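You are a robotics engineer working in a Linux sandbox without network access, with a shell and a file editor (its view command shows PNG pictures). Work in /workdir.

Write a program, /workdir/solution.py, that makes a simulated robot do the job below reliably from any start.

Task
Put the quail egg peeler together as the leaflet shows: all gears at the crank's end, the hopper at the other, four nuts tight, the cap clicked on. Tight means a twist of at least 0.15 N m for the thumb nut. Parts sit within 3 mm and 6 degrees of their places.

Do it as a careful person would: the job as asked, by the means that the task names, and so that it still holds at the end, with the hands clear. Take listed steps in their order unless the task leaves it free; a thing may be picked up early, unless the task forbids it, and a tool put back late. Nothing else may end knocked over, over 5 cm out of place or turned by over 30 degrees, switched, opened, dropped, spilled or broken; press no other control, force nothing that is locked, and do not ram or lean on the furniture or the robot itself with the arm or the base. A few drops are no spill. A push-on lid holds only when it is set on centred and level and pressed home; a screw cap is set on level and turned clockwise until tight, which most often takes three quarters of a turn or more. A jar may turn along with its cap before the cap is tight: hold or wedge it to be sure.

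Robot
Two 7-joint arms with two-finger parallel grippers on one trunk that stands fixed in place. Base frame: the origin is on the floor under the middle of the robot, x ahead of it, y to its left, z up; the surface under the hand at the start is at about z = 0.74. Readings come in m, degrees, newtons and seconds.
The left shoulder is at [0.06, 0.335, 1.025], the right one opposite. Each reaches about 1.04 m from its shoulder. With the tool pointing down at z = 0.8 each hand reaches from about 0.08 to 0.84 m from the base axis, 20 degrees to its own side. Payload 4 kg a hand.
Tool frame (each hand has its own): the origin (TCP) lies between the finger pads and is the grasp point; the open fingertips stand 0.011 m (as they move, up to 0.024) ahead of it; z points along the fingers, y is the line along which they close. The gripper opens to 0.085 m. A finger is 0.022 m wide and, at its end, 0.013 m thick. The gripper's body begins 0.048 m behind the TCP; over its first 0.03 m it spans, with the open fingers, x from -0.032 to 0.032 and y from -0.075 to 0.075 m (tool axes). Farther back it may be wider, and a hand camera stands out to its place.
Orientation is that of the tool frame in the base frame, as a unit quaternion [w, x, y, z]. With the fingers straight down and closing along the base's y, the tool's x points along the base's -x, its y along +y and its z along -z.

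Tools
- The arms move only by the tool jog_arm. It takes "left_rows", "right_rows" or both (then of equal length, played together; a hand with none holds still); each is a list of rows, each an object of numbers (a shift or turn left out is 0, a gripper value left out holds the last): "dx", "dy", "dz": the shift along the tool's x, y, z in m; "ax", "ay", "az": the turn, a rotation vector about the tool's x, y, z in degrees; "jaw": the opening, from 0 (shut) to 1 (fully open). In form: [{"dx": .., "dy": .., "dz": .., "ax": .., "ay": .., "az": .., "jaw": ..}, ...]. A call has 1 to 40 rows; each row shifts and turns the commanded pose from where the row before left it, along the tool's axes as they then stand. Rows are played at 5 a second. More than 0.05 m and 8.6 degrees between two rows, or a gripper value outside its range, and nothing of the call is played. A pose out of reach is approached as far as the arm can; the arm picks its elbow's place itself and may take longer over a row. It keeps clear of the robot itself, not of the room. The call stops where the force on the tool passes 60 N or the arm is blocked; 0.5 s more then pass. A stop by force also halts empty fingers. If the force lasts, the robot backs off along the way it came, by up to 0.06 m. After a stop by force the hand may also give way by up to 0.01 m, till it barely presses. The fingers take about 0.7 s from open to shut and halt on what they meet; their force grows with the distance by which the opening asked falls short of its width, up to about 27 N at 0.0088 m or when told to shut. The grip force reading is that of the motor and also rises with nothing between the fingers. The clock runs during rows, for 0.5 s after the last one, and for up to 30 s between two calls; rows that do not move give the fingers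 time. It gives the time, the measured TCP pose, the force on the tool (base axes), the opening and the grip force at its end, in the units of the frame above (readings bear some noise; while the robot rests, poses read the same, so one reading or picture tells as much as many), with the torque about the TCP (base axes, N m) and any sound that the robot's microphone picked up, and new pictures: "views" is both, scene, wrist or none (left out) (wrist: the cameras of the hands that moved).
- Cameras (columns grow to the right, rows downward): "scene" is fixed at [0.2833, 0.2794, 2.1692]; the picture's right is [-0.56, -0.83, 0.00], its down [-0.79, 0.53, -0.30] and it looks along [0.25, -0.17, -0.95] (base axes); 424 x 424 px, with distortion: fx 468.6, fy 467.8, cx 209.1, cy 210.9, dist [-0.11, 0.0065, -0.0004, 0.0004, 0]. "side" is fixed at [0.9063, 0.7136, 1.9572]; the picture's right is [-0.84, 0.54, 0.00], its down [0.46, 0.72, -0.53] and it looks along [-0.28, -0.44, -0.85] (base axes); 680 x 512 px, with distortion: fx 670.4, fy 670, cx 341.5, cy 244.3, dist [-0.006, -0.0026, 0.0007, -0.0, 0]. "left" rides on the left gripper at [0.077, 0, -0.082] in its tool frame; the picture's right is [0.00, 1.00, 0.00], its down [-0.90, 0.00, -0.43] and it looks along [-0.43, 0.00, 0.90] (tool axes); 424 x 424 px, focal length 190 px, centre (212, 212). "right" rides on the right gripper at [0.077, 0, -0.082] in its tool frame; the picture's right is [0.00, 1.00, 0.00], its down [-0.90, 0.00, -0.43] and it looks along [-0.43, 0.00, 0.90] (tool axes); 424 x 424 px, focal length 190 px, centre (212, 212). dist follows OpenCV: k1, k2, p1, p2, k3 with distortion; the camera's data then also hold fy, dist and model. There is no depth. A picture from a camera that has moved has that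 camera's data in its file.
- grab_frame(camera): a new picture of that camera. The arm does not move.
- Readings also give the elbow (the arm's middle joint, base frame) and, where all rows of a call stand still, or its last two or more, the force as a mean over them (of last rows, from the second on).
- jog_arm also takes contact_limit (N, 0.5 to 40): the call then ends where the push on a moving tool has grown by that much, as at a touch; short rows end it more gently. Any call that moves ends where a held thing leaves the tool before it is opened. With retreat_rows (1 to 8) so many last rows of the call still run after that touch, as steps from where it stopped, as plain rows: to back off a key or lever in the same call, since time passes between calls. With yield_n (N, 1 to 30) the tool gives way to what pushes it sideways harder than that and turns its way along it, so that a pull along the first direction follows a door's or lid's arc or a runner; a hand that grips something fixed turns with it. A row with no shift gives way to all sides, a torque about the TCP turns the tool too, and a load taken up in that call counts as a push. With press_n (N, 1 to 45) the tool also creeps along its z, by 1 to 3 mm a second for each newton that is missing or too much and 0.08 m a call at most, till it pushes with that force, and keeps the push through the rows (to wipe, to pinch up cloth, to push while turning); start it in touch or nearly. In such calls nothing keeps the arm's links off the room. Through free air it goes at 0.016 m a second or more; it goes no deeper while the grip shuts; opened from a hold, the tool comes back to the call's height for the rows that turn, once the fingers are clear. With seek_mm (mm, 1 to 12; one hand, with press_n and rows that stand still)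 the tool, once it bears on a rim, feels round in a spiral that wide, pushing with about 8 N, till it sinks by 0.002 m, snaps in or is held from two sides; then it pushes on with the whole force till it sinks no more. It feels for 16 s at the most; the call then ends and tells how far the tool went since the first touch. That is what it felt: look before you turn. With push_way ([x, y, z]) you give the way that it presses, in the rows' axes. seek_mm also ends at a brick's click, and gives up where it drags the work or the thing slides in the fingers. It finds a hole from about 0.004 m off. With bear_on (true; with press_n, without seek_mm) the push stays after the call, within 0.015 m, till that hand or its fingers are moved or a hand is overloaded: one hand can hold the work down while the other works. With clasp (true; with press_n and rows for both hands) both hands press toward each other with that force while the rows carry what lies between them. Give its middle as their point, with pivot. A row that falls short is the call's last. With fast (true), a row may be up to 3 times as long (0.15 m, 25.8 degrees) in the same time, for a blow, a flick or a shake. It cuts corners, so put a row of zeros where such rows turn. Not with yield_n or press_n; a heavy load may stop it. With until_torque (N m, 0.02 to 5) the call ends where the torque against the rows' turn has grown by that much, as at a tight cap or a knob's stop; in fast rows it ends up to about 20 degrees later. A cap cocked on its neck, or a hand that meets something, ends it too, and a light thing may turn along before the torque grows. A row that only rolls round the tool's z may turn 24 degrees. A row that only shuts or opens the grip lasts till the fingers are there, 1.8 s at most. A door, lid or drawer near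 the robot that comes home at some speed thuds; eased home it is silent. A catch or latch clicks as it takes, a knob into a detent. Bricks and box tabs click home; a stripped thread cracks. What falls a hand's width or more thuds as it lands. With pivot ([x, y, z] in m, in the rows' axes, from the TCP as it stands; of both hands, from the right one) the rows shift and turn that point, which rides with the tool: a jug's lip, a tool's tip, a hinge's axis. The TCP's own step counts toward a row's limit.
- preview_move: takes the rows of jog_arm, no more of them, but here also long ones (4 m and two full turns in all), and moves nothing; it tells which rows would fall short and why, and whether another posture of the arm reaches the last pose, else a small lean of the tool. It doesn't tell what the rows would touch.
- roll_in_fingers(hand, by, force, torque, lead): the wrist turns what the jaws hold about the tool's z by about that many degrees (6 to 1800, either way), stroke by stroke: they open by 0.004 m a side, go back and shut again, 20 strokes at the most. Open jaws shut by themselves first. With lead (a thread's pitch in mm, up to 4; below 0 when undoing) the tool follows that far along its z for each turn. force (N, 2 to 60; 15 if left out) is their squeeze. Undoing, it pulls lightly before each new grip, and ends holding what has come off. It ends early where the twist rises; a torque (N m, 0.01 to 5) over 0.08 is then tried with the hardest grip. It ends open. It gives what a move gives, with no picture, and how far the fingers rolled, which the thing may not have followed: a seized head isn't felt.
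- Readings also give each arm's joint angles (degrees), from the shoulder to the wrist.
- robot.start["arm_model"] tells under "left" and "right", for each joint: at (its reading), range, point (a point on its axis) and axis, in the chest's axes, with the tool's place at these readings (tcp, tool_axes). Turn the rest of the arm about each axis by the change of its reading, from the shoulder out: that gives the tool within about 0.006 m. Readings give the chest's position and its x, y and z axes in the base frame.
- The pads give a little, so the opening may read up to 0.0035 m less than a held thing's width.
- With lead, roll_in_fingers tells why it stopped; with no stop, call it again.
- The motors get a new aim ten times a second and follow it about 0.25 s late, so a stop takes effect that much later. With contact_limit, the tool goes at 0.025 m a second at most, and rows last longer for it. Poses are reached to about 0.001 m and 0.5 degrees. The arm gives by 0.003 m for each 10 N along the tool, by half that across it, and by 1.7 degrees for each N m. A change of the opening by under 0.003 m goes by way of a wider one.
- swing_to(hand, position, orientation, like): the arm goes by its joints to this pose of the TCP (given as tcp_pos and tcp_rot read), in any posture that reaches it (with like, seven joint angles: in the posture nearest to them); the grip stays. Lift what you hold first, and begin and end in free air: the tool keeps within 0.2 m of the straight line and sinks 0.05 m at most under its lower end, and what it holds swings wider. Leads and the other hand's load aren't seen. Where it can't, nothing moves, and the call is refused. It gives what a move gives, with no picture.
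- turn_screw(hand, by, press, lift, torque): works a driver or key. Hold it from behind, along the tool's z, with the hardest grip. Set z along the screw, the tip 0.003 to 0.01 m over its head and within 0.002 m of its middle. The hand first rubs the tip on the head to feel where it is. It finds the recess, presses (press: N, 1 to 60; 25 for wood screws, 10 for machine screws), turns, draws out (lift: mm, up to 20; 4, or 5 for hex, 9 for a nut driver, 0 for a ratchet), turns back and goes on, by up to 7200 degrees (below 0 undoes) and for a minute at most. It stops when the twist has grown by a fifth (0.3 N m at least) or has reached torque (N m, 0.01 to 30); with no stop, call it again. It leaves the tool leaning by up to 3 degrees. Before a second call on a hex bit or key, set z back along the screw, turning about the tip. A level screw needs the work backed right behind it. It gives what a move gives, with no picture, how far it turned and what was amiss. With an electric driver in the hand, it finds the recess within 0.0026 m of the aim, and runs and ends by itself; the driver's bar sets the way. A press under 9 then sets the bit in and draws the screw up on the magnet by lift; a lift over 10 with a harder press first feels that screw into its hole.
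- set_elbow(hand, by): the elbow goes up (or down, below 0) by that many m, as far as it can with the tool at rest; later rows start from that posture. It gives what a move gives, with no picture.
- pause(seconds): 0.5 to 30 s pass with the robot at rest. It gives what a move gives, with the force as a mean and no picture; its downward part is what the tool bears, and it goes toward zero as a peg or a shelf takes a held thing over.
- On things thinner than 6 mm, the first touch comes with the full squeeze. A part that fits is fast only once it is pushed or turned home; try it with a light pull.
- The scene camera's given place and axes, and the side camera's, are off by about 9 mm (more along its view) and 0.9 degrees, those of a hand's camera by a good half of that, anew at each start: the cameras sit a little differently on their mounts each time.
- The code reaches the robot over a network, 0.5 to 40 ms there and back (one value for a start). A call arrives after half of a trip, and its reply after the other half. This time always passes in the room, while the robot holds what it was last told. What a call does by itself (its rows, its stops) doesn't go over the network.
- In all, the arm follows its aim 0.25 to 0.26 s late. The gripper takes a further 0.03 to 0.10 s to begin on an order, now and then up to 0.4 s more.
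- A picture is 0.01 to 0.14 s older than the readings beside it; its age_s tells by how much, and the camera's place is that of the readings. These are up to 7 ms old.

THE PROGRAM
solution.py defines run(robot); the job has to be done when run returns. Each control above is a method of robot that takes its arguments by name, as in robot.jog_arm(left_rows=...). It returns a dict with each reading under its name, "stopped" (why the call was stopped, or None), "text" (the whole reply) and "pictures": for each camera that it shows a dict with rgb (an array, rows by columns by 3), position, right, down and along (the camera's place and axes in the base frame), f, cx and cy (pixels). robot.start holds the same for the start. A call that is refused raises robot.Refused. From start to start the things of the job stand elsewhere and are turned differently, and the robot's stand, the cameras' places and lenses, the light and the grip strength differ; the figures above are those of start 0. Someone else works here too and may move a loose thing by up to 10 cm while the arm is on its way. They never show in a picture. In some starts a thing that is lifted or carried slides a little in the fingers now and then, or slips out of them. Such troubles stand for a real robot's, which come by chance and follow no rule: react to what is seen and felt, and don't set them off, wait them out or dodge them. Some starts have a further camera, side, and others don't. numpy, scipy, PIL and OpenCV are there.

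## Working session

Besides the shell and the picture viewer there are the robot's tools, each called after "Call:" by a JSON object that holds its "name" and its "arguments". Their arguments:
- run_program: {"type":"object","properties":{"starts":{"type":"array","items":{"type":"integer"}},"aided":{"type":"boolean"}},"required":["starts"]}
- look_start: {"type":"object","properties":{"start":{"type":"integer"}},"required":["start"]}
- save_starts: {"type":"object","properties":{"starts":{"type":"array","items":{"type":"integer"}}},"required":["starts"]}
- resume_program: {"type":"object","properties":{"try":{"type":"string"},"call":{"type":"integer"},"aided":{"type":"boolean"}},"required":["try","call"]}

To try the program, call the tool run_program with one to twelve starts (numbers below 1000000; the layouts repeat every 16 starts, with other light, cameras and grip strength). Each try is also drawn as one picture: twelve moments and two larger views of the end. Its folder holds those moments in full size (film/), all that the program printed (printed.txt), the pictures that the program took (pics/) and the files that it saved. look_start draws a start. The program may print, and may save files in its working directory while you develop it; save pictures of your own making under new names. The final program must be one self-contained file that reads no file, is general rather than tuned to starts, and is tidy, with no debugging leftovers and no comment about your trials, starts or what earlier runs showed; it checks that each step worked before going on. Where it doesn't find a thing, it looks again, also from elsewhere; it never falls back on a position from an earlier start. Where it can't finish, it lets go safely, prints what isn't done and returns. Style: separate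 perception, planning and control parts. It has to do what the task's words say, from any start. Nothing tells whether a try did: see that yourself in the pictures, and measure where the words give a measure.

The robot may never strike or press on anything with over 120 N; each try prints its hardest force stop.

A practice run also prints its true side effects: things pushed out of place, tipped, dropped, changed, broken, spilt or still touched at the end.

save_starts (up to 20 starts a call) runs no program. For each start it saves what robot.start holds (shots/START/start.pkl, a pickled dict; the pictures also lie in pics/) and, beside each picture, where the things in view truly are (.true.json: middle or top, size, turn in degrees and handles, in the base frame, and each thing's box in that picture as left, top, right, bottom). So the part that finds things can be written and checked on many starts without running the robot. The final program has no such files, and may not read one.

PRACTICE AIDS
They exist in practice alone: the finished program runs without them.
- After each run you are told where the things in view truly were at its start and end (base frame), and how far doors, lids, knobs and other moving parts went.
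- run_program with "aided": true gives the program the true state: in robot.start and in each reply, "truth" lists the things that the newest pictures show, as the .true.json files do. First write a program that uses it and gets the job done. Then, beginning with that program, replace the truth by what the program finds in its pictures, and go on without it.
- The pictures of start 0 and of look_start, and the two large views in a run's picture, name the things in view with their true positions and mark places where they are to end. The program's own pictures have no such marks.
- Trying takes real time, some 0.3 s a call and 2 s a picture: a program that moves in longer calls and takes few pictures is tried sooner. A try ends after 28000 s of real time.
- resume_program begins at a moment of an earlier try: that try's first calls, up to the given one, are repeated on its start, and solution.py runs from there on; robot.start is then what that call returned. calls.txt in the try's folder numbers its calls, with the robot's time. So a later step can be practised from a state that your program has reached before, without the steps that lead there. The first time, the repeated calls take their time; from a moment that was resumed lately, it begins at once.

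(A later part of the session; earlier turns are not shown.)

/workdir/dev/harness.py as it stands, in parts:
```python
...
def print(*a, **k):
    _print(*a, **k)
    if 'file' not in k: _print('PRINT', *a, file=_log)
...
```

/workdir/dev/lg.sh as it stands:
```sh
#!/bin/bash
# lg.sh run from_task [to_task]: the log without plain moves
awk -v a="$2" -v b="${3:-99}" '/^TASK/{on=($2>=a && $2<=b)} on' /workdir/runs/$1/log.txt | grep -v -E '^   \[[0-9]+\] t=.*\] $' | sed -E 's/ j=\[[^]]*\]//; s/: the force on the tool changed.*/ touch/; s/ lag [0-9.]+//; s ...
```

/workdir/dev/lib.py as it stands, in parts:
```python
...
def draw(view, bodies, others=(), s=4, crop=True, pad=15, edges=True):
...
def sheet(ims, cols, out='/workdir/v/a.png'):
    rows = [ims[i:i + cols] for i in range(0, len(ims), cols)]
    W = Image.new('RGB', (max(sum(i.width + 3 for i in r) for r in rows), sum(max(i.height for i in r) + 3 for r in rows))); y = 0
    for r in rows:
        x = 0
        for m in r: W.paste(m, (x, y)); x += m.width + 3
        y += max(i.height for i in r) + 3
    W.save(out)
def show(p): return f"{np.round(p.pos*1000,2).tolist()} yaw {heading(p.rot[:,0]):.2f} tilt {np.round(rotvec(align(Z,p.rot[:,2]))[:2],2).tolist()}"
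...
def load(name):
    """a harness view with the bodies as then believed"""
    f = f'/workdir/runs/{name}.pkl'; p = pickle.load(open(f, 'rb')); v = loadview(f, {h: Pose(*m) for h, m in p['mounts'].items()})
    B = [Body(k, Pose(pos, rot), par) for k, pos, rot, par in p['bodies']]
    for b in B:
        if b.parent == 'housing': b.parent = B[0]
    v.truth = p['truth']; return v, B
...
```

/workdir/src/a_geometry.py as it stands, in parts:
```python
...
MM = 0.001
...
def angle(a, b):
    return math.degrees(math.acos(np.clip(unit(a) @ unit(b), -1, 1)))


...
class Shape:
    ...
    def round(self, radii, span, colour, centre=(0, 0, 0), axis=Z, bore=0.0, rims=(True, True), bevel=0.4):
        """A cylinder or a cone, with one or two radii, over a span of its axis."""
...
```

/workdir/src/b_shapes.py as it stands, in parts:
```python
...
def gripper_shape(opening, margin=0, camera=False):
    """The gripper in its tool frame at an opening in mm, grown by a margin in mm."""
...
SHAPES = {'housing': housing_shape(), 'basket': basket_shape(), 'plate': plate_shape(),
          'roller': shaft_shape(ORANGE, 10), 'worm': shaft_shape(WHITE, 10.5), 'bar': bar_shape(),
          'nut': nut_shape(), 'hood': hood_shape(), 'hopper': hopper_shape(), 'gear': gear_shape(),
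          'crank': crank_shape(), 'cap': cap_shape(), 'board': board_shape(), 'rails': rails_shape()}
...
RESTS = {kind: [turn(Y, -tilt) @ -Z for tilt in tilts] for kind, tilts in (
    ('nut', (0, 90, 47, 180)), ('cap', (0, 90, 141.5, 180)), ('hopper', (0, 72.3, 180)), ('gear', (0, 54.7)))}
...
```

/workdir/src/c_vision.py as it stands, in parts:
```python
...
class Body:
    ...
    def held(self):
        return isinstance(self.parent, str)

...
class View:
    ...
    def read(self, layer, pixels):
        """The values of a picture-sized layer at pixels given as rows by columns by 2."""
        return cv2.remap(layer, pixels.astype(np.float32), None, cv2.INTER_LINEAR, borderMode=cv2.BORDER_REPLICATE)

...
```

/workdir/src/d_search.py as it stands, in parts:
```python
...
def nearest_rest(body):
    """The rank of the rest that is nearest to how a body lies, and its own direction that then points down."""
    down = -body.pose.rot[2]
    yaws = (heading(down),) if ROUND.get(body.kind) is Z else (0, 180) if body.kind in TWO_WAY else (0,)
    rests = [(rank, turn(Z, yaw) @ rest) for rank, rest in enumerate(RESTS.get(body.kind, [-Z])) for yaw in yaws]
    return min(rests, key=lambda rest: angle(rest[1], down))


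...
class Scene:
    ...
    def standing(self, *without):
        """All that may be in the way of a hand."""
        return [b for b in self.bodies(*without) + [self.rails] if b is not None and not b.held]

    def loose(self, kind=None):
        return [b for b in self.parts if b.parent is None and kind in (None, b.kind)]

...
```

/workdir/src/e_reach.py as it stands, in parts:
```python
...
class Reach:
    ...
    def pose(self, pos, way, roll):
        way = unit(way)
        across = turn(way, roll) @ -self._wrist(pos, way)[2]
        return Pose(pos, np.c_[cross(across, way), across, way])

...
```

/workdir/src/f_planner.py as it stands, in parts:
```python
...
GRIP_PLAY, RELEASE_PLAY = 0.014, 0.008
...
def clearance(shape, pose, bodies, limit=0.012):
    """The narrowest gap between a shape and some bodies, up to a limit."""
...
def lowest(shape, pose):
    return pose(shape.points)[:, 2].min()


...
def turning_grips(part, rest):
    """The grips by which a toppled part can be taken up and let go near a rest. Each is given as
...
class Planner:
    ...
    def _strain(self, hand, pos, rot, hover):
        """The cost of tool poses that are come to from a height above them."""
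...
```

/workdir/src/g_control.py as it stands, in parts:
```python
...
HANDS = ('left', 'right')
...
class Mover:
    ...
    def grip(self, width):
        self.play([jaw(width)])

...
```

```bash
cd /workdir; W=220 dev/lg.sh 025_start104 3 4 | sed -n 1,100p
```

```text
TASK 3 fitting the plate (1,) after call 72 t=198 wall 23:43:35
  assignment [769.9,-79.8,748.0] yaw 90.3 tilt [0,0] right cost 12.5 grip [-30.0,0,69.0] tilt 10 skew 3
   [75] picture v027
  refit plate 0.81 n=89 [770.0,-80.3,748.0] yaw 90.0 tilt [0,0] moved [0.1,-0.4,0] [0,0,-0.2] true-fit [0,-0.7,0] yaw -90.0 tilt 0
  refine plate 0.81 [770.0,-80.3,748.0] yaw 90.0 tilt [0,0] true-fit [0,-0.7,0] yaw -90.0 tilt 0
  feel: False off [0.4,-1.1,-0.5] 
PRINT test drop plate row 7
   [80] t=220.4 14 r [600.5,24.7,970.2] w=0.4 F=[-0.5,0.6,-1.3] Tz=-0.02 heard: thud
PRINT While fitting the plate: the plate has left the fingers.
   [82] picture v028
   [84] picture v029
   [86] picture v030
  search plate
     0.30 [579.6,-137.9,752.7] yaw 89.9 tilt [1.3,2.0] true-fit [189.3,-66.3,-4.7] yaw -90.0 tilt 0
     0.29 [530.6,-119.6,749.0] yaw 90.3 tilt [6.5,-2.8] true-fit [187.0,138.3,-30.8] yaw -120.0 tilt 88
  search plate
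     0.35 [530.8,-73.3,790.1] yaw 30.2 tilt [93.0,-2.3] true-fit [186.0,121.2,-37.4] yaw -120.0 tilt 88
     0.34 [580.9,-74.1,792.8] yaw -160.9 tilt [89.4,0.4] true-fit [135.0,122.1,-42.2] yaw -120.0 tilt 88
  search plate
     0.87 [687.1,32.3,750.0] yaw -119.3 tilt [42.5,76.3] true-fit [0.1,-1.3,-0.5] yaw -120.0 tilt 88
     0.37 [463.2,-69.8,745.0] yaw -89.4 tilt [-0.9,88.9] true-fit [219.8,84.5,5.3] yaw -120.0 tilt 88
  refit plate 0.87 n=369 [687.1,32.3,750.0] yaw -119.4 tilt [42.5,76.3] moved [0,0,0] [-0.1,0,0] true-fit [0.1,-1.3,-0.5] yaw -120.0 tilt 88
  refine plate 0.87 [687.2,32.4,749.8] yaw -119.4 tilt [42.5,76.3] true-fit [0,-1.4,-0.4] yaw -120.0 tilt 88
   [89] picture v031
   [91] picture v032
   [93] picture v033
  search plate
     0.24 [717.4,-76.7,747.1] yaw 84.3 tilt [-1.6,-2.1] true-fit [-0.2,90.7,-29.1] yaw -120.0 tilt 88
     0.22 [723.2,-14.9,747.3] yaw 61.1 tilt [-4.8,1.1] true-fit [-7.9,27.1,-29.2] yaw -120.0 tilt 88
  search plate
     0.31 [713.4,-118.6,799.9] yaw -14.5 tilt [-90.4,0.9] true-fit [2.3,100.6,-48.7] yaw -120.0 tilt 88
     0.26 [722.4,-38.6,798.6] yaw -16.7 tilt [-39.6,-83.1] true-fit [23.3,39.4,-46.4] yaw -120.0 tilt 88
  search plate
     0.91 [687.7,30.3,749.9] yaw -119.4 tilt [42.6,76.2] true-fit [-0.4,0.8,-0.5] yaw -120.0 tilt 88
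     0.22 [657.4,-15.6,754.1] yaw 156.5 tilt [85.1,-37.2] true-fit [71.7,60.8,-1.4] yaw -120.0 tilt 88
  refit plate 0.91 n=342 [687.7,30.3,749.8] yaw -119.4 tilt [42.5,76.0] moved [0,0,0] [-0.2,-0.2,0] true-fit [-0.5,0.8,-0.5] yaw -120.0 tilt 88
  refine plate 0.91 [687.7,30.3,749.8] yaw -119.4 tilt [42.5,76.0] true-fit [-0.4,0.8,-0.5] yaw -120.0 tilt 88
  make_out plate near [600.0,25.0] [687.7,30.3,749.8] yaw -119.4 tilt [42.5,76.0] true-fit [-0.4,0.8,-0.5] yaw -120.0 tilt 88
  assignment [770.2,-203.7,748.0] yaw 90.1 tilt [0,0] right cost 11.0 grip [-27.0,0,67.0] tilt 0 skew 3
   [96] picture v034
  refit plate 0.86 n=126 [769.8,-204.3,748.0] yaw 90.1 tilt [0,0] moved [-0.3,-0.6,0] [0,0,0] true-fit [0.2,-0.7,0] yaw -90.0 tilt 0
  refine plate 0.86 [769.8,-204.3,748.0] yaw 90.1 tilt [0,0] true-fit [0.2,-0.7,0] yaw -90.0 tilt 0
  feel: False off [-0.3,0.6,-0.5] 
   [103] picture v035
  refit plate 0.83 n=94 in hand moved [1.5,-0.5,1.9] [-0.6,4.2,0.2] true-fit [-0.1,-0.7,1.1] yaw 58.0 tilt 4
  watch_housing True [  0.89 544.2 ] [553.8,116.8,739.7] yaw 148.8 tilt [0,0] true-fit [0,-0.6,0.3] yaw 149.0 tilt 0
   [105] picture v036
  refit plate 0.80 n=92 in hand moved [0,0.2,-0.1] [0,-0.1,0.1] true-fit [0.2,-0.1,0.1] yaw 59.0 tilt 0
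  watch_housing True [8.8000e-01 1.0034e+03] [553.8,116.6,739.4] yaw 148.7 tilt [0,0] true-fit [0,-0.4,0.6] yaw 149.0 tilt 0
   [109] t=324.8 30 r [495.8,184.6,833.3] w=11.6 F=[0.6,1.0,1.0] Tz=-0.04 stopped in row 18 (right hand) touch
  feel: True off [0.1,0.8,20.1] [85.1,-0.7,27.1] yaw 90.2 tilt [0,0.1]
   [110] t=328.0 15 r [496.1,185.2,821.9] w=11.6 F=[2.0,2.2,-1.5] Tz=-0.03 stopped in row 14 (right hand) touch
  feel: True off [0.4,1.4,8.7] [85.2,-1.8,15.6] yaw 90.2 tilt [-0.3,0.1]
   [115] t=333.8 10 r [496.1,185.4,821.2] w=11.6 F=[1.1,1.6,-0.3] Tz=0.0 stopped in row 6 (right hand) touch
  feel: True off [0.8,1.2,8.0] [85.5,-1.3,15.1] yaw 89.9 tilt [0.2,0]
   [116] t=335.8 7 r [496.2,185.5,820.0] w=11.6 F=[0.6,0.7,0.5] Tz=-0.08 stopped in row 7 (right hand) touch
  feel: True off [0.9,1.3,6.8] [85.5,-1.4,14.0] yaw 89.9 tilt [0.3,0]
   [121] t=341.4 9 r [496.7,184.7,822.1] w=11.6 F=[-0.2,0.8,-0.3] Tz=0.02 stopped in row 4 (right hand) touch
  feel: True off [0.9,1.7,8.9] [84.5,-1.5,15.9] yaw 90.0 tilt [-0.2,0.1]
   [122] t=343.1 8 r [496.6,184.8,820.5] w=11.6 F=[1.0,0.5,0.3] Tz=0.01 stopped in row 6 (right hand) touch
  feel: True off [0.8,1.8,7.3] [84.6,-1.3,14.3] yaw 89.9 tilt [0,0.1]
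   [127] t=348.2 7 r [496.3,185.2,820.2] w=11.6 F=[0.8,1.0,0.6] Tz=-0.03 stopped in row 4 (right hand) touch
  feel: True off [0,0.6,7.0] [84.9,-1.2,14.2] yaw 90.3 tilt [0.3,0.1]
   [128] t=349.9 6 r [496.6,184.9,820.2] w=11.6 F=[0.1,1.9,0.1] Tz=0.05 stopped in row 6 (right hand) touch
  feel: True off [0.3,0.3,7.0] [84.7,-1.1,14.2] yaw 89.9 tilt [0.3,0.1]
   [129] t=367.1 2 r [496.7,185.5,820.0] w=12.5 F=[-1.9,-1.6,6.4] Tz=-0.2 the right tool went since the first touch: [0.0001,0.0006,-0.0002]
   [133] picture v037
  refit plate 0.76 n=90 in hand moved [0.3,-0.1,1.8] [0,0.7,0.2] true-fit [-1.3,-2.4,-1.3] yaw 58.0 tilt 0
  watch_housing True [  0.87 446.8 ] [553.3,116.3,739.3] yaw 148.8 tilt [0.1,0] true-fit [0.5,-0.1,0.6] yaw 149.0 tilt 0
   [137] t=376.7 30 r [495.0,183.4,856.5] w=12.1 F=[-0.3,0,0.8] Tz=-0.03 stopped in row 4 (right hand) touch
  feel: True off [-0.6,-0.3,41.9] [85.2,0.9,49.1] yaw 89.8 tilt [0.3,0.3]
   [142] t=382.1 31 r [496.4,184.6,856.0] w=12.1 F=[0.2,1.2,-0.1] Tz=0.0 stopped in row 5 (right hand) touch
  feel: True off [-0.3,1.6,41.4] [84.7,-1.2,48.4] yaw 89.8 tilt [0,0.2]
   [147] t=387.4 31 r [496.1,184.9,855.9] w=12.1 F=[0.6,1.1,0.5] Tz=-0.01 stopped in row 5 (right hand) touch
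  feel: True off [0.9,-0.2,41.3] [85.5,-1.6,48.2] yaw 90.2 tilt [-0.2,-0.2]
   [152] t=392.8 31 r [494.5,182.3,856.7] w=12.1 F=[-0.4,-0.4,0.9] Tz=0.0 stopped in row 4 (right hand) touch
  feel: True off [-0.4,0,42.1] [84.9,1.8,49.1] yaw 90.2 tilt [0,0.3]
   [153] t=396.9 2 r [496.4,180.1,846.2] w=12.1 F=[0.2,-0.4,0] Tz=0.01 the right tool went since the first touch: [0.0017,-0.0022,-0.0105] | stopped in row 2 (right hand): it sank and bears again,or is held from two side
   [157] picture v038
  refit plate 0.82 n=93 in hand moved [-2.3,0,-0.6] [0.3,-4.3,0] true-fit [-0.3,-1.7,0.3] yaw 59.0 tilt 5
  watch_housing True [  0.87 459.2 ] [553.5,116.4,739.4] yaw 148.8 tilt [0.1,0] true-fit [0.3,-0.1,0.6] yaw 149.0 tilt 0
   [161] t=406.8 31 r [496.1,184.0,855.0] w=12.1 F=[0.2,0.8,-0.1] Tz=0.0 stopped in row 6 (right hand) touch
  feel: True off [0.7,0.6,39.0] [84.8,-0.7,46.1] yaw 90.0 tilt [0.2,0]
   [166] t=412.1 29 r [494.3,183.4,856.4] w=12.1 F=[1.0,1.1,-1.1] Tz=-0.06 stopped in row 4 (right hand) touch
  feel: True off [0.5,-0.7,40.4] [85.7,0.5,47.4] yaw 89.9 tilt [-0.1,0.2]
   [171] t=417.6 30 r [495.5,180.9,856.7] w=12.1 F=[0.2,0,0.3] Tz=-0.02 stopped in row 4 (right hand) touch
  feel: True off [-0.7,-0.8,40.7] [83.7,2.3,47.8] yaw 90.0 tilt [0.2,0]
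   [176] t=428.1 30 r [496.0,184.3,820.2] w=12.1 F=[0.8,-0.4,0.5] Tz=0.02 stopped in row 29 (right hand) touch
  feel: True off [0,-1.0,4.2] [85.0,-1.2,11.2] yaw 90.0 tilt [-0.1,0]
   [179] picture v039
  watch_housing True [  0.87 557.4 ] [553.6,116.3,739.5] yaw 148.8 tilt [0.1,0] true-fit [0.2,0,0.5] yaw 149.0 tilt 0
  refit plate 0.82 n=114 [84.8,-0.5,10.2] yaw 90.1 tilt [-0.1,0] moved [-0.2,0.7,0.2] [-0.1,0,0.1] true-fit [-0.3,-0.6,0.3] yaw 59.0 tilt 0
TASK 4 fitting the plate (2,) after call 179 t=431 wall 23:50:30
  assignment [687.7,30.3,749.8] yaw -119.4 tilt [42.5,76.0] None
  righting [687.7,30.3,749.8] yaw -119.4 tilt [42.5,76.0] None -> 
  relay None -> None
PRINT While fitting the plate: there is no way to take the plate to its place.
   [182] picture v040
   [184] picture v041
   [187] picture v042
```

```bash
cd /workdir; cat > dev/st.py <<'EOF'
exec(open('/workdir/dev/lib.py').read())
class Loader(pickle.Unpickler):
    def persistent_load(s, i): return None if i[0] == 'robot' else globals()[i[1]] if i[0] == 'class' else SHAPES[i[1]]
def state(run, task): return Loader(open(f'/workdir/runs/{run}/state_{task:02d}.pkl', 'rb')).load()
def plan_text(p): return p and f"{p.hand} cost {p.cost:.1f} grip {np.round(p.grip.held.pos*1000).tolist()} w {p.grip.width*1000:.0f}"
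EOF
cat > dev/t40.py <<'EOF'
exec(open('/workdir/dev/st.py').read())
for run in ('025_start99','025_start104'):
    J=state(run,4); pl,sc=J.planner,J.scene; part=sc.loose('plate')[0]; print(show(part.pose), nearest_rest(part), lowest(part.shape,part.pose))
    for rest in RESTS['plate'][:2]:
        G=turning_grips(part,rest); print(rest,len(G))
        if not G: continue
        P=[part.pose@g.approach for g in G]; st=np.min([pl._strain(h,np.array([p.pos for p in P]),np.array([p.rot for p in P]),.008) for h in HANDS],0)
        print(' reachable',np.isfinite(st).sum(), sorted({round(angle(p.rot[:,2],-Z)) for p in P}))
        for k in np.argsort(st)[:60:4]:
            sh=gripper_shape(round((G[k].width+GRIP_PLAY)/MM),camera=True)
            print('  ',round(st[k],1),round(angle(P[k].rot[:,2],-Z)),np.round(P[k].rot[:,2],2),{b.kind:round(clearance(sh,P[k],[b])/MM,1) for b in sc.standing() if clearance(sh,P[k],[b])<.003})
EOF
OMP_NUM_THREADS=1 python dev/t40.py
python - <<'EOF'
exec(open('/workdir/dev/lib.py').read())
ims=[]
for n in ('025_start99/v045','025_start104/v032'):
    v,B=load(n); ims.append(draw(v,[],s=1.6,crop=False))
sheet(ims,2)
EOF
```

```text
[680.71, -50.51, 752.68] yaw 34.60 tilt [-76.96, -53.46] (2, array([0., 1., 0.])) 0.74
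[-0. -0. -1.] 0
[1. 0. 0.] 231
 reachable 231 [19, 24, 30, 36, 42, 48, 54, 60]
   0.6 19 [ 0.29  0.13 -0.95] {'housing': -5.2, 'plate': 1.7}
   0.6 19 [ 0.29  0.13 -0.95] {'housing': -9.8, 'plate': -2.8}
   0.6 19 [ 0.29  0.13 -0.95] {'housing': -7.1, 'plate': -1.6}
   0.6 19 [ 0.29  0.13 -0.95] {'housing': -7.1, 'plate': 1.7}
   0.6 19 [ 0.29  0.13 -0.95] {'housing': -3.3}
   0.6 19 [ 0.29  0.13 -0.95] {'housing': -9.8, 'plate': -3.0}
   0.6 19 [ 0.29  0.13 -0.95] {'housing': -7.1, 'plate': 1.7}
   0.6 19 [ 0.29  0.13 -0.95] {'housing': -7.4, 'plate': -1.8}
   0.6 19 [ 0.29  0.13 -0.95] {'housing': -4.2}
   1.1 24 [ 0.37  0.19 -0.91] {'housing': -7.8, 'plate': -4.0}
   1.1 24 [ 0.37  0.19 -0.91] {'housing': -10.1, 'plate': -4.0}
   1.1 24 [ 0.37  0.19 -0.91] {'housing': -6.6, 'plate': -2.2}
   1.1 24 [ 0.37  0.19 -0.91] {'housing': -9.5, 'plate': -5.4}
   1.1 24 [ 0.37  0.19 -0.91] {'housing': -10.1, 'plate': -4.0}
   1.1 24 [ 0.37  0.19 -0.91] {'housing': -8.2, 'plate': -2.3}
[687.69, 30.29, 749.79] yaw -119.44 tilt [42.5, 75.97] (2, array([0., 1., 0.])) 0.74
[-0. -0. -1.] 0
[1. 0. 0.] 213
 reachable 0 [25, 31, 37, 43, 49, 55, 61]
   inf 61 [-0.41 -0.78 -0.48] {}
   inf 61 [-0.41 -0.78 -0.48] {}
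   inf 55 [-0.38 -0.73 -0.57] {}
   inf 49 [-0.34 -0.68 -0.65] {}
   inf 43 [-0.3  -0.62 -0.73] {}
   inf 43 [-0.3  -0.62 -0.73] {}
   inf 37 [-0.26 -0.55 -0.79] {}
   inf 37 [-0.26 -0.55 -0.79] {}
   inf 31 [-0.21 -0.47 -0.85] {}
   inf 43 [-0.3  -0.62 -0.73] {}
   inf 43 [-0.3  -0.62 -0.73] {}
   inf 37 [-0.26 -0.55 -0.79] {}
   inf 37 [-0.26 -0.55 -0.79] {}
   inf 31 [-0.21 -0.47 -0.85] {}
   inf 31 [-0.21 -0.47 -0.85] {}
```

View /workdir/v/a.png

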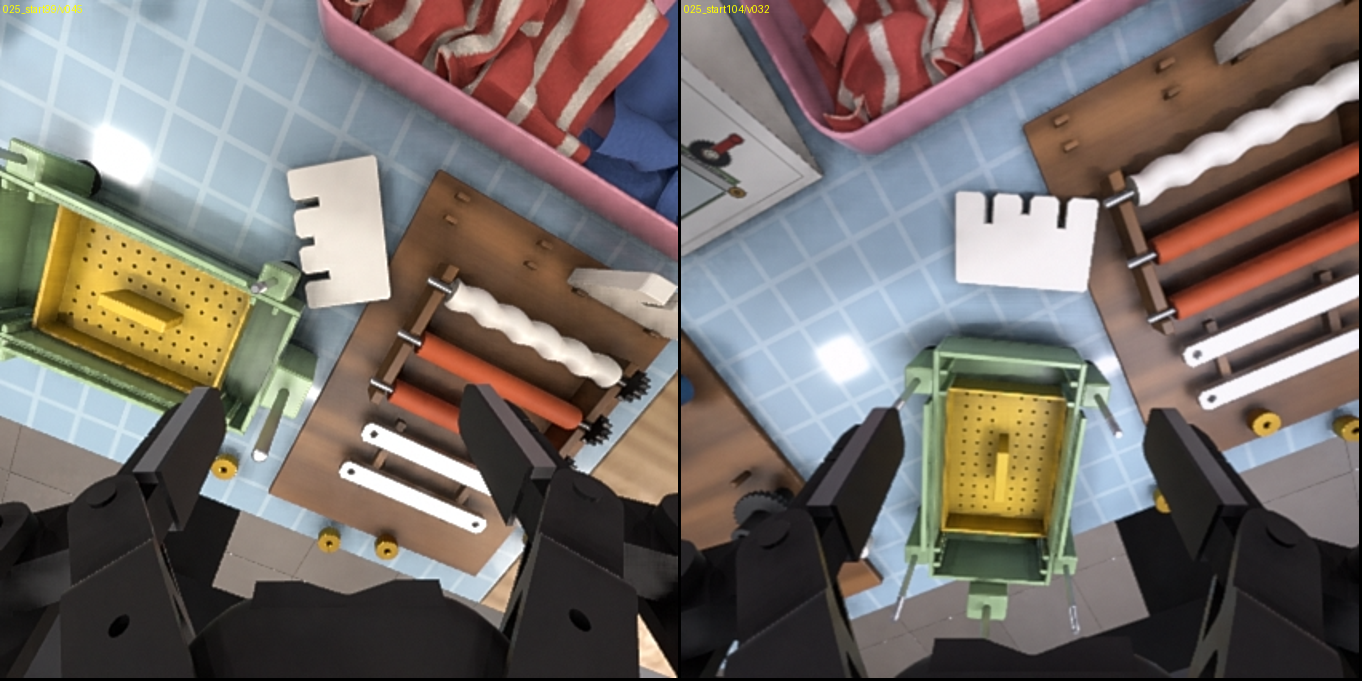

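```bash
cd /workdir; for r in 96 98 100 101 103 107; do echo == $r; grep -E "^TASK|While|test drop|FAILED" runs/025_start$r/log.txt | awk '/^TASK/{t=$2; next} {print t, $0}' | sed 's/PRINT //; s/While fitting the//' | uniq -c | cut -c1-130; done
```

```text
== 96
      1 8 test drop bar row 9
      1 8  bar: the bar has left the fingers.
      1 10 test drop nut row 9
      1 10  nut: the nut has left the fingers.
      1 23 test drop hopper row 11
      1 23  hopper: the hopper has left the fingers.
      3 23  hopper: no hopper is seen.
      1 23 FAILED fitting the hopper
      1 24 test drop gear row 10
      1 24  gear: the gear has left the fingers.
      1 24  gear: the gear is not where it was.
      1 26 test drop cap row 8
      1 26  cap: the cap has left the fingers.
== 98
      1 5 test drop roller row 6
      1 5  roller: the roller has left the fingers.
      1 8 test drop bar row 6
      1 8  bar: the bar has left the fingers.
      1 10 test drop nut row 11
      1 10  nut: the nut has left the fingers.
      1 10 test drop nut row 6
      2 10  nut: the nut has left the fingers.
      1 18  nut: the nut has left the fingers.
      3 18  nut: the fingers met something before they were round the nut.
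      1 18 FAILED fitting the nut
      1 22 test drop hood row 6
      1 22  hood: the hood has left the fingers.
      1 26  cap: the fingers did not close on the cap as planned.
      1 26 test drop cap row 10
      1 26  cap: the cap has left the fingers.
== 100
      1 7 test drop worm row 9
      1 7  worm: the worm has left the fingers.
      1 10 test drop nut row 10
      1 10  nut: the nut has left the fingers.
      1 22 test drop hood row 9
      1 22  hood: the hood has left the fingers.
      3 22  hood: no hood is seen.
      1 22 FAILED fitting the hood
      1 23 FAILED fitting the hopper
      1 24 test drop gear row 11
      1 24  gear: the gear has left the fingers.
      3 24  gear: no gear is seen.
      1 24 FAILED fitting the gear
== 101
      1 3 test drop plate row 10
      1 3  plate: the plate has left the fingers.
      1 7  worm: the worm has left the fingers.
      1 7 test drop worm row 11
      1 7  worm: the worm has left the fingers.
      2 7  worm: no worm is seen.
      1 7 FAILED fitting the worm
      4 8  bar: the bar does not go into its place.
      1 8 FAILED fitting the bar
      1 12 test drop nut row 7
      1 12  nut: the nut has left the fingers.
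      4 18  nut: no nut is seen.
      1 18 FAILED fitting the nut
      1 22 test drop hood row 11
      1 22  hood: the hood has left the fingers.
      3 22  hood: no hood is seen.
      1 22 FAILED fitting the hood
      1 23 FAILED fitting the hopper
      1 24 test drop gear row 11
      1 24  gear: the gear has left the fingers.
      1 26 test drop cap row 11
      1 26  cap: the cap has left the fingers.
      3 26  cap: no cap is seen.
      1 26 FAILED fitting the cap
== 103
      1 12 test drop nut row 11
      1 12  nut: the nut has left the fingers.
      4 18  nut: no nut is seen.
      1 18 FAILED fitting the nut
      1 26 test drop cap row 11
      1 26  cap: the cap has left the fingers.
      3 26  cap: no cap is seen.
      1 26 FAILED fitting the cap
== 107
      1 5 test drop roller row 7
      1 5  roller: the roller has left the fingers.
      4 6  roller: there is no way to take the roller to its place.
      1 6 FAILED fitting the roller
      4 7  worm: there is no way to take the worm to its place.
      1 7 FAILED fitting the worm
      1 10 test drop nut row 7
      1 10  nut: the nut has left the fingers.
      1 12  nut: the fingers did not close on the nut as planned.
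      1 23 test drop hopper row 8
      1 23  hopper: the hopper has left the fingers.
      1 25 test drop crank row 8
      1 25  crank: the crank has left the fingers.
      1 26 test drop cap row 8
      1 26  cap: the cap has left the fingers.
```

```bash
cd /workdir; for f in runs/0[12]*_start*/log.txt; do awk -v f=$(basename $(dirname $f)) '/test drop/{skip=1} /left the fingers/{ if(!skip) print f, substr($0,7,40), "|", prev2, "|", prev; skip=0} /^   \[/{prev2=prev; prev=$0; gsub(/ j=\[[^]]*\]/,"",prev); gsub(/F=\[[^]]*\] Tz=[^ ]*/,"",prev); prev=substr(prev,4,125)}' $f; done | sed -E 's/ +/ /g; s/While fitting the //; s/\(right hand\)|\(left hand\)//g' | cut -c1-260
```

```text
020_start49 plate: the plate has l | [382] t=1278.5 21 r [688.1, -186.7, 968.8] w=0.0 stopped in row 9 : the held thing left the tool; the commanded | [383] t=1279.2 1 r [688.4, -191.7, 968.5] w=0.0 
020_start52 basket: the basket has | [58] t=166.9 1 l [599.6, 378.5, 780.3] w=10.1 | [59] t=168.4 5 l [599.8, 378.3, 810.0] w=0.0 
020_start52 nut: the nut has left | [306] t=807.3 20 r [488.3, -276.8, 932.1] w=0.1 stopped in row 9 : the held thing left the tool; the commanded p | [307] t=808.1 1 r [487.4, -281.9, 931.1] w=0.1 
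021_start49 plate: the plate has l | [166] t=343.0 25 r [690.9, 52.6, 832.0] w=0.2 heard: thud | stopped in row 25 : the held thing left the tool; th | [167] t=343.7 1 r [690.5, 52.5, 831.6] w=0.2 
023_start73 basket: the basket has | [46] t=161.2 18 l [544.0, 369.8, 932.6] w=0.0 stopped in row 7 : the held thing left the tool; the commanded pose | [47] t=162.0 1 l [543.0, 374.7, 931.5] w=0.0 
023_start73 roller: the roller has | [125] t=317.4 1 r [618.0, -246.5, 782.4] w=19.5 | [126] t=318.9 5 r [618.4, -246.9, 812.9] w=0.0 
023_start76 nut: the nut has left | [306] t=919.2 5 r [454.0, -360.6, 793.4] w=0.0 stopped in row 5 : the held thing left the tool; the commanded po | [307] t=919.9 1 r [453.7, -360.7, 793.2] w=0.0 
023_start79 worm: the worm has lef | [170] t=376.3 20 r [605.8, -86.8, 933.9] w=0.0 heard: thud | stopped in row 13 : the held thing left the tool; t | [171] t=377.0 1 r [607.1, -90.0, 933.8] w=0.0 
023_start79 nut: the nut has left | [274] t=642.6 5 l [431.9, -166.9, 806.6] w=0.1 stopped in row 5 : the held thing left the tool; the commanded pos | [275] t=643.3 1 l [431.9, -166.8, 806.6] w=0.1 
023_start79 nut: the nut has left | [297] t=701.4 5 l [456.4, -218.2, 807.8] w=0.2 stopped in row 5 : the held thing left the tool; the commanded pos | [298] t=702.1 1 l [456.4, -218.2, 807.8] w=0.2 
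024_start86 basket: the basket has | [67] t=238.1 25 l [518.8, 446.9, 933.2] w=0.0 stopped in row 7 : the held thing left the tool; the commanded pose | [68] t=238.9 1 l [518.7, 449.6, 933.5] w=0.0 
024_start90 plate: the plate has l | [130] t=571.6 21 r [615.6, -223.5, 968.5] w=0.2 stopped in row 9 : the held thing left the tool; the commanded p | [131] t=572.3 1 r [616.0, -226.6, 967.5] w=0.2 
024_start93 nut: the nut has left | [232] t=561.3 24 r [517.5, -374.7, 933.2] w=0.0 stopped in row 7 : the held thing left the tool; the commanded p | [233] t=562.1 1 r [516.7, -380.0, 932.8] w=0.0 
025_start101 worm: the worm has lef | [243] t=701.7 5 r [712.8, -214.5, 815.8] w=0.0 stopped in row 5 : the held thing left the tool; the commanded po | [244] t=702.5 1 r [712.7, -214.4, 815.7] w=0.0 
025_start104 bar: the bar has left | [485] t=1385.8 5 l [575.0, -112.0, 811.4] w=0.1 stopped in row 5 : the held thing left the tool; the commanded po | [486] t=1386.5 1 l [575.0, -112.0, 811.3] w=0.1 
025_start104 nut: the nut has left | [654] t=1705.8 36 l [602.6, -150.8, 931.3] w=0.0 heard: thud | stopped in row 21 : the held thing left the tool; | [655] t=1706.5 1 l [601.6, -151.9, 932.1] w=0.0 
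025_start98 nut: the nut has left | [280] t=698.3 17 l [503.3, -69.3, 932.3] w=0.2 heard: thud | stopped in row 8 : the held thing left the tool; the | [281] t=699.0 1 l [499.4, -74.1, 931.9] w=0.2 
025_start98 nut: the nut has left | [345] t=881.7 5 r [465.4, -10.6, 799.0] w=0.0 stopped in row 5 : the held thing left the tool; the commanded pos | [346] t=882.4 1 r [465.4, -10.6, 799.0] w=0.0 
```

```bash
cd /workdir; ls runs/025_start100 | grep -v pkl; ls runs/025_start100/film; ls runs/025_start100/*.pkl | wc -l; du -sh runs; df -h /workdir | tail -1
```

```text
calls.txt
film
film.png
log.txt
pics
printed.txt
solution.py
00_0s.png
01_56s.png
02_124s.png
03_271s.png
04_395s.png
05_554s.png
06_767s.png
07_1073s.png
08_1419s.png
09_1758s.png
10_2075s.png
11_2354s.png
297
7.1G	runs
/dev/vda        252G  8.6G   73G  11% /
```

```bash
cd /workdir; for r in 101:26 103:26 101:12 100:22 101:22 99:24; do echo == $r; W=200 dev/lg.sh 025_start${r%:*} ${r#*:} ${r#*:} | grep -A12 -E "test drop|gear is not where" | grep -E "PRINT|picture|t=" | head -8; done
```

```text
== 101:26
PRINT test drop cap row 11
PRINT While fitting the cap: the cap has left the fingers.
   [1286] picture v380
   [1288] picture v381
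   [1290] picture v382
== 103:26
PRINT test drop cap row 11
PRINT While fitting the cap: the cap has left the fingers.
   [574] picture v189
   [576] picture v190
   [578] picture v191
== 101:12
PRINT test drop nut row 7
   [749] t=1680.3 14 r [492.0,-102.3,932.3] w=0.2 F=[0.3,0,-0.4] Tz=0.01 heard: thud,thud
PRINT While fitting the nut: the nut has left the fingers.
   [751] picture v159
   [753] picture v160
   [755] picture v161
== 100:22
PRINT test drop hood row 9
PRINT While fitting the hood: the hood has left the fingers.
   [368] picture v106
   [370] picture v107
   [372] picture v108
   [374] picture v109
   [376] picture v110
   [380] picture v111
== 101:22
PRINT test drop hood row 11
PRINT While fitting the hood: the hood has left the fingers.
   [1033] picture v278
   [1035] picture v279
   [1037] picture v280
   [1039] picture v281
   [1041] picture v282
   [1045] picture v283
== 99:24
PRINT While fitting the gear: the gear is not where it was.
   [952] picture v309
   [954] picture v310
   [956] picture v311
```

```bash
cd /workdir; cat > dev/vs.py <<'EOF'
exec(open('/workdir/dev/lib.py').read())
cols=int(sys.argv[1]); s=float(sys.argv[2]); ims=[]
for n in sys.argv[3:]:
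    v,B=load(n); ims.append(draw(v,[],s=s,crop=False))
sheet(ims,cols)
EOF
python dev/vs.py 3 1.15 025_start101/v381 025_start103/v190 025_start101/v160 025_start100/v107 025_start101/v279 025_start99/v310
```

```text
(no output)
```

View /workdir/v/a.png

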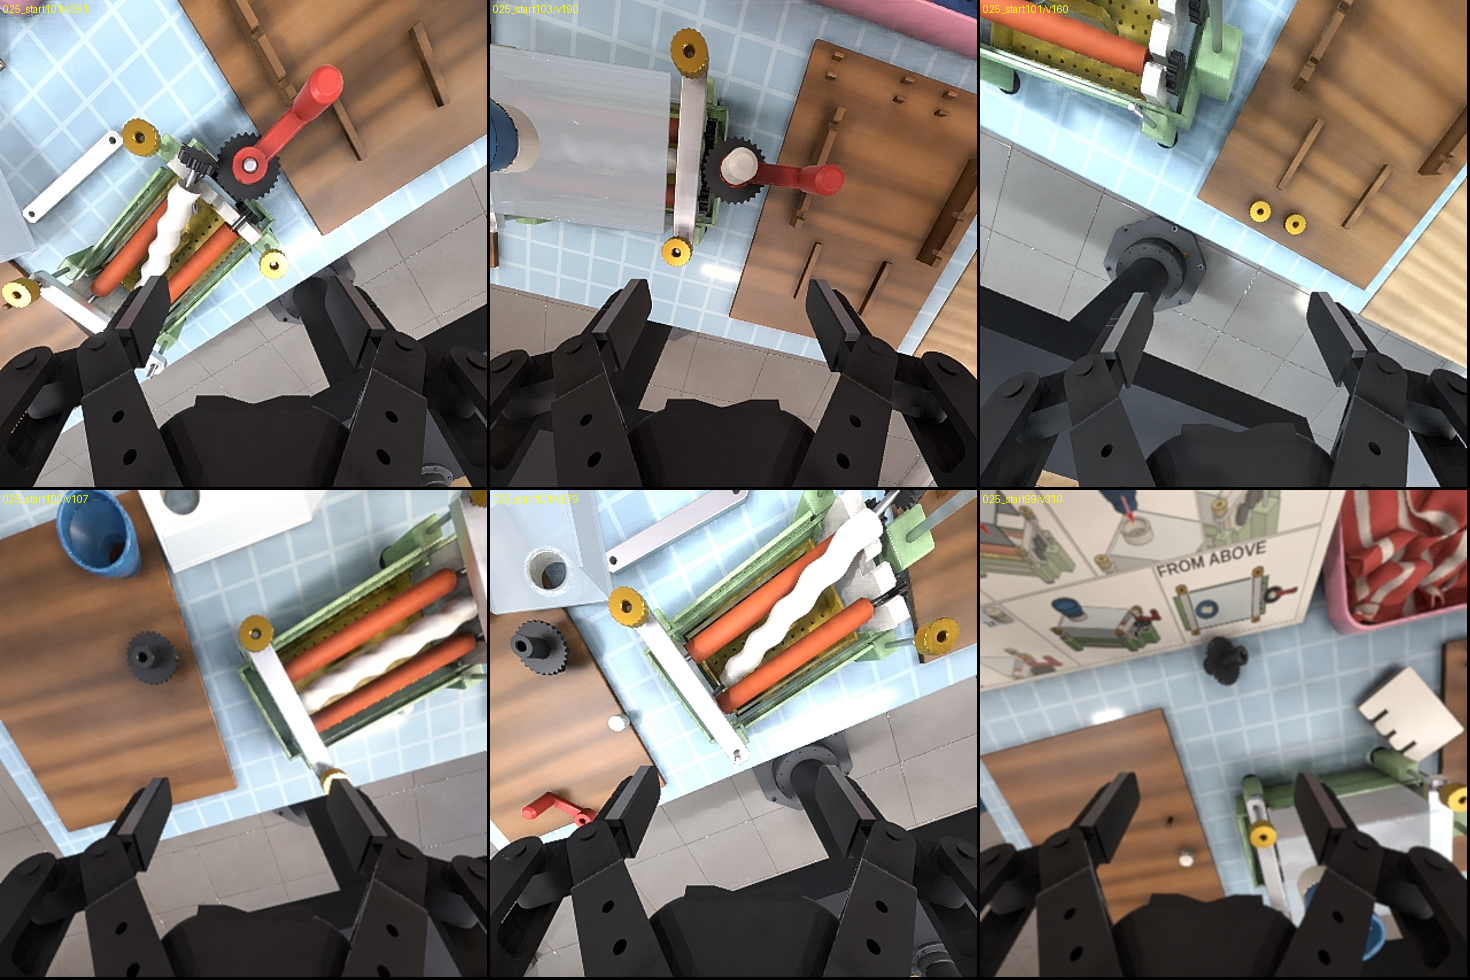

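```bash
cd /workdir; W=200 dev/lg.sh 025_start107 5 6 | grep -E "PRINT|picture|make_out|assign|relay" | head -20;  W=200 dev/lg.sh 025_start98 5 6 | grep -E "PRINT|make_out|assign|relay" | head; W=200 dev/lg.sh 025_start100 7 7 | grep -E "PRINT|make_out|assign|relay" | head;  W=200 dev/lg.sh 025_start101 7 7 | grep -E "PRINT|make_out|assign|relay|picture" | head -20
```

```text
  assignment [668.2,-142.7,766.0] yaw -90.0 tilt [0,0] right cost 1.5 grip [4.0,0,17.0] tilt 0 skew 0
   [138] picture v041
PRINT test drop roller row 7
PRINT While fitting the roller: the roller has left the fingers.
   [145] picture v042
   [147] picture v043
   [149] picture v044
   [151] picture v045
   [153] picture v046
   [155] picture v047
  make_out roller near [635.0,-87.0] [688.0,-121.9,774.3] yaw -102.6 tilt [6.7,-1.5] true-fit [0.6,-0.2,0] yaw -103.0 tilt 172
  assignment [622.0,-142.9,766.0] yaw -89.9 tilt [0,0] right cost 1.5 grip [4.0,0,17.0] tilt 0 skew 0
   [157] picture v048
   [164] picture v049
   [167] picture v050
   [174] picture v051
  assignment [688.0,-121.9,774.3] yaw -102.6 tilt [6.7,-1.5] None
  relay None -> None
PRINT While fitting the roller: there is no way to take the roller to its place.
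   [177] picture v052
  assignment [624.8,-138.0,766.0] yaw -90.7 tilt [0,0] right cost 3.3 grip [4.0,0,17.0] tilt 0 skew 0
PRINT test drop roller row 6
PRINT While fitting the roller: the roller has left the fingers.
  make_out roller near [609.0,-70.0] [624.8,-112.1,774.4] yaw -79.8 tilt [6.8,1.2] true-fit [-0.4,0,-0.1] yaw -79.0 tilt 15
  assignment [624.8,-112.1,774.4] yaw -79.8 tilt [6.8,1.2] right cost 3.4 grip [4.0,0,17.0] tilt 0 skew 0
  assignment [671.0,-138.7,766.0] yaw -90.8 tilt [0,0] right cost 1.9 grip [4.0,0,17.0] tilt 0 skew 0
  assignment [713.8,-244.7,766.0] yaw -90.0 tilt [0,0] right cost 0.2 grip [4.0,0,19.0] tilt 0 skew 0
PRINT test drop worm row 9
PRINT While fitting the worm: the worm has left the fingers.
  make_out worm near [601.0,5.0] NONE
  assignment [667.7,-136.2,782.8] yaw -88.2 tilt [4.5,0.1] right cost 2.9 grip [4.0,0,19.0] tilt 0 skew 0
  assignment [712.1,-210.5,765.9] yaw -91.1 tilt [0,0] right cost 0.3 grip [4.0,0,19.0] tilt 0 skew 0
   [239] picture v075
PRINT While fitting the worm: the worm has left the fingers.
   [246] picture v076
   [248] picture v077
   [250] picture v078
  make_out worm near [713.0,-214.0] [713.1,-210.5,766.0] yaw -91.5 tilt [0,0] true-fit [-1.0,0.5,0] yaw -91.0 tilt 79
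  assignment [713.1,-210.5,766.0] yaw -91.5 tilt [0,0] right cost 0.4 grip [4.0,0,19.0] tilt 0 skew 0
   [252] picture v079
PRINT test drop worm row 11
PRINT While fitting the worm: the worm has left the fingers.
   [259] picture v080
   [261] picture v081
   [263] picture v082
  make_out worm near [558.0,69.0] NONE
   [266] picture v083
   [268] picture v084
   [272] picture v085
   [274] picture v086
   [276] picture v087
```

```bash
cd /workdir; python dev/vs.py 2 1.5 025_start107/v046 025_start101/v081
```

```text
(no output)
```

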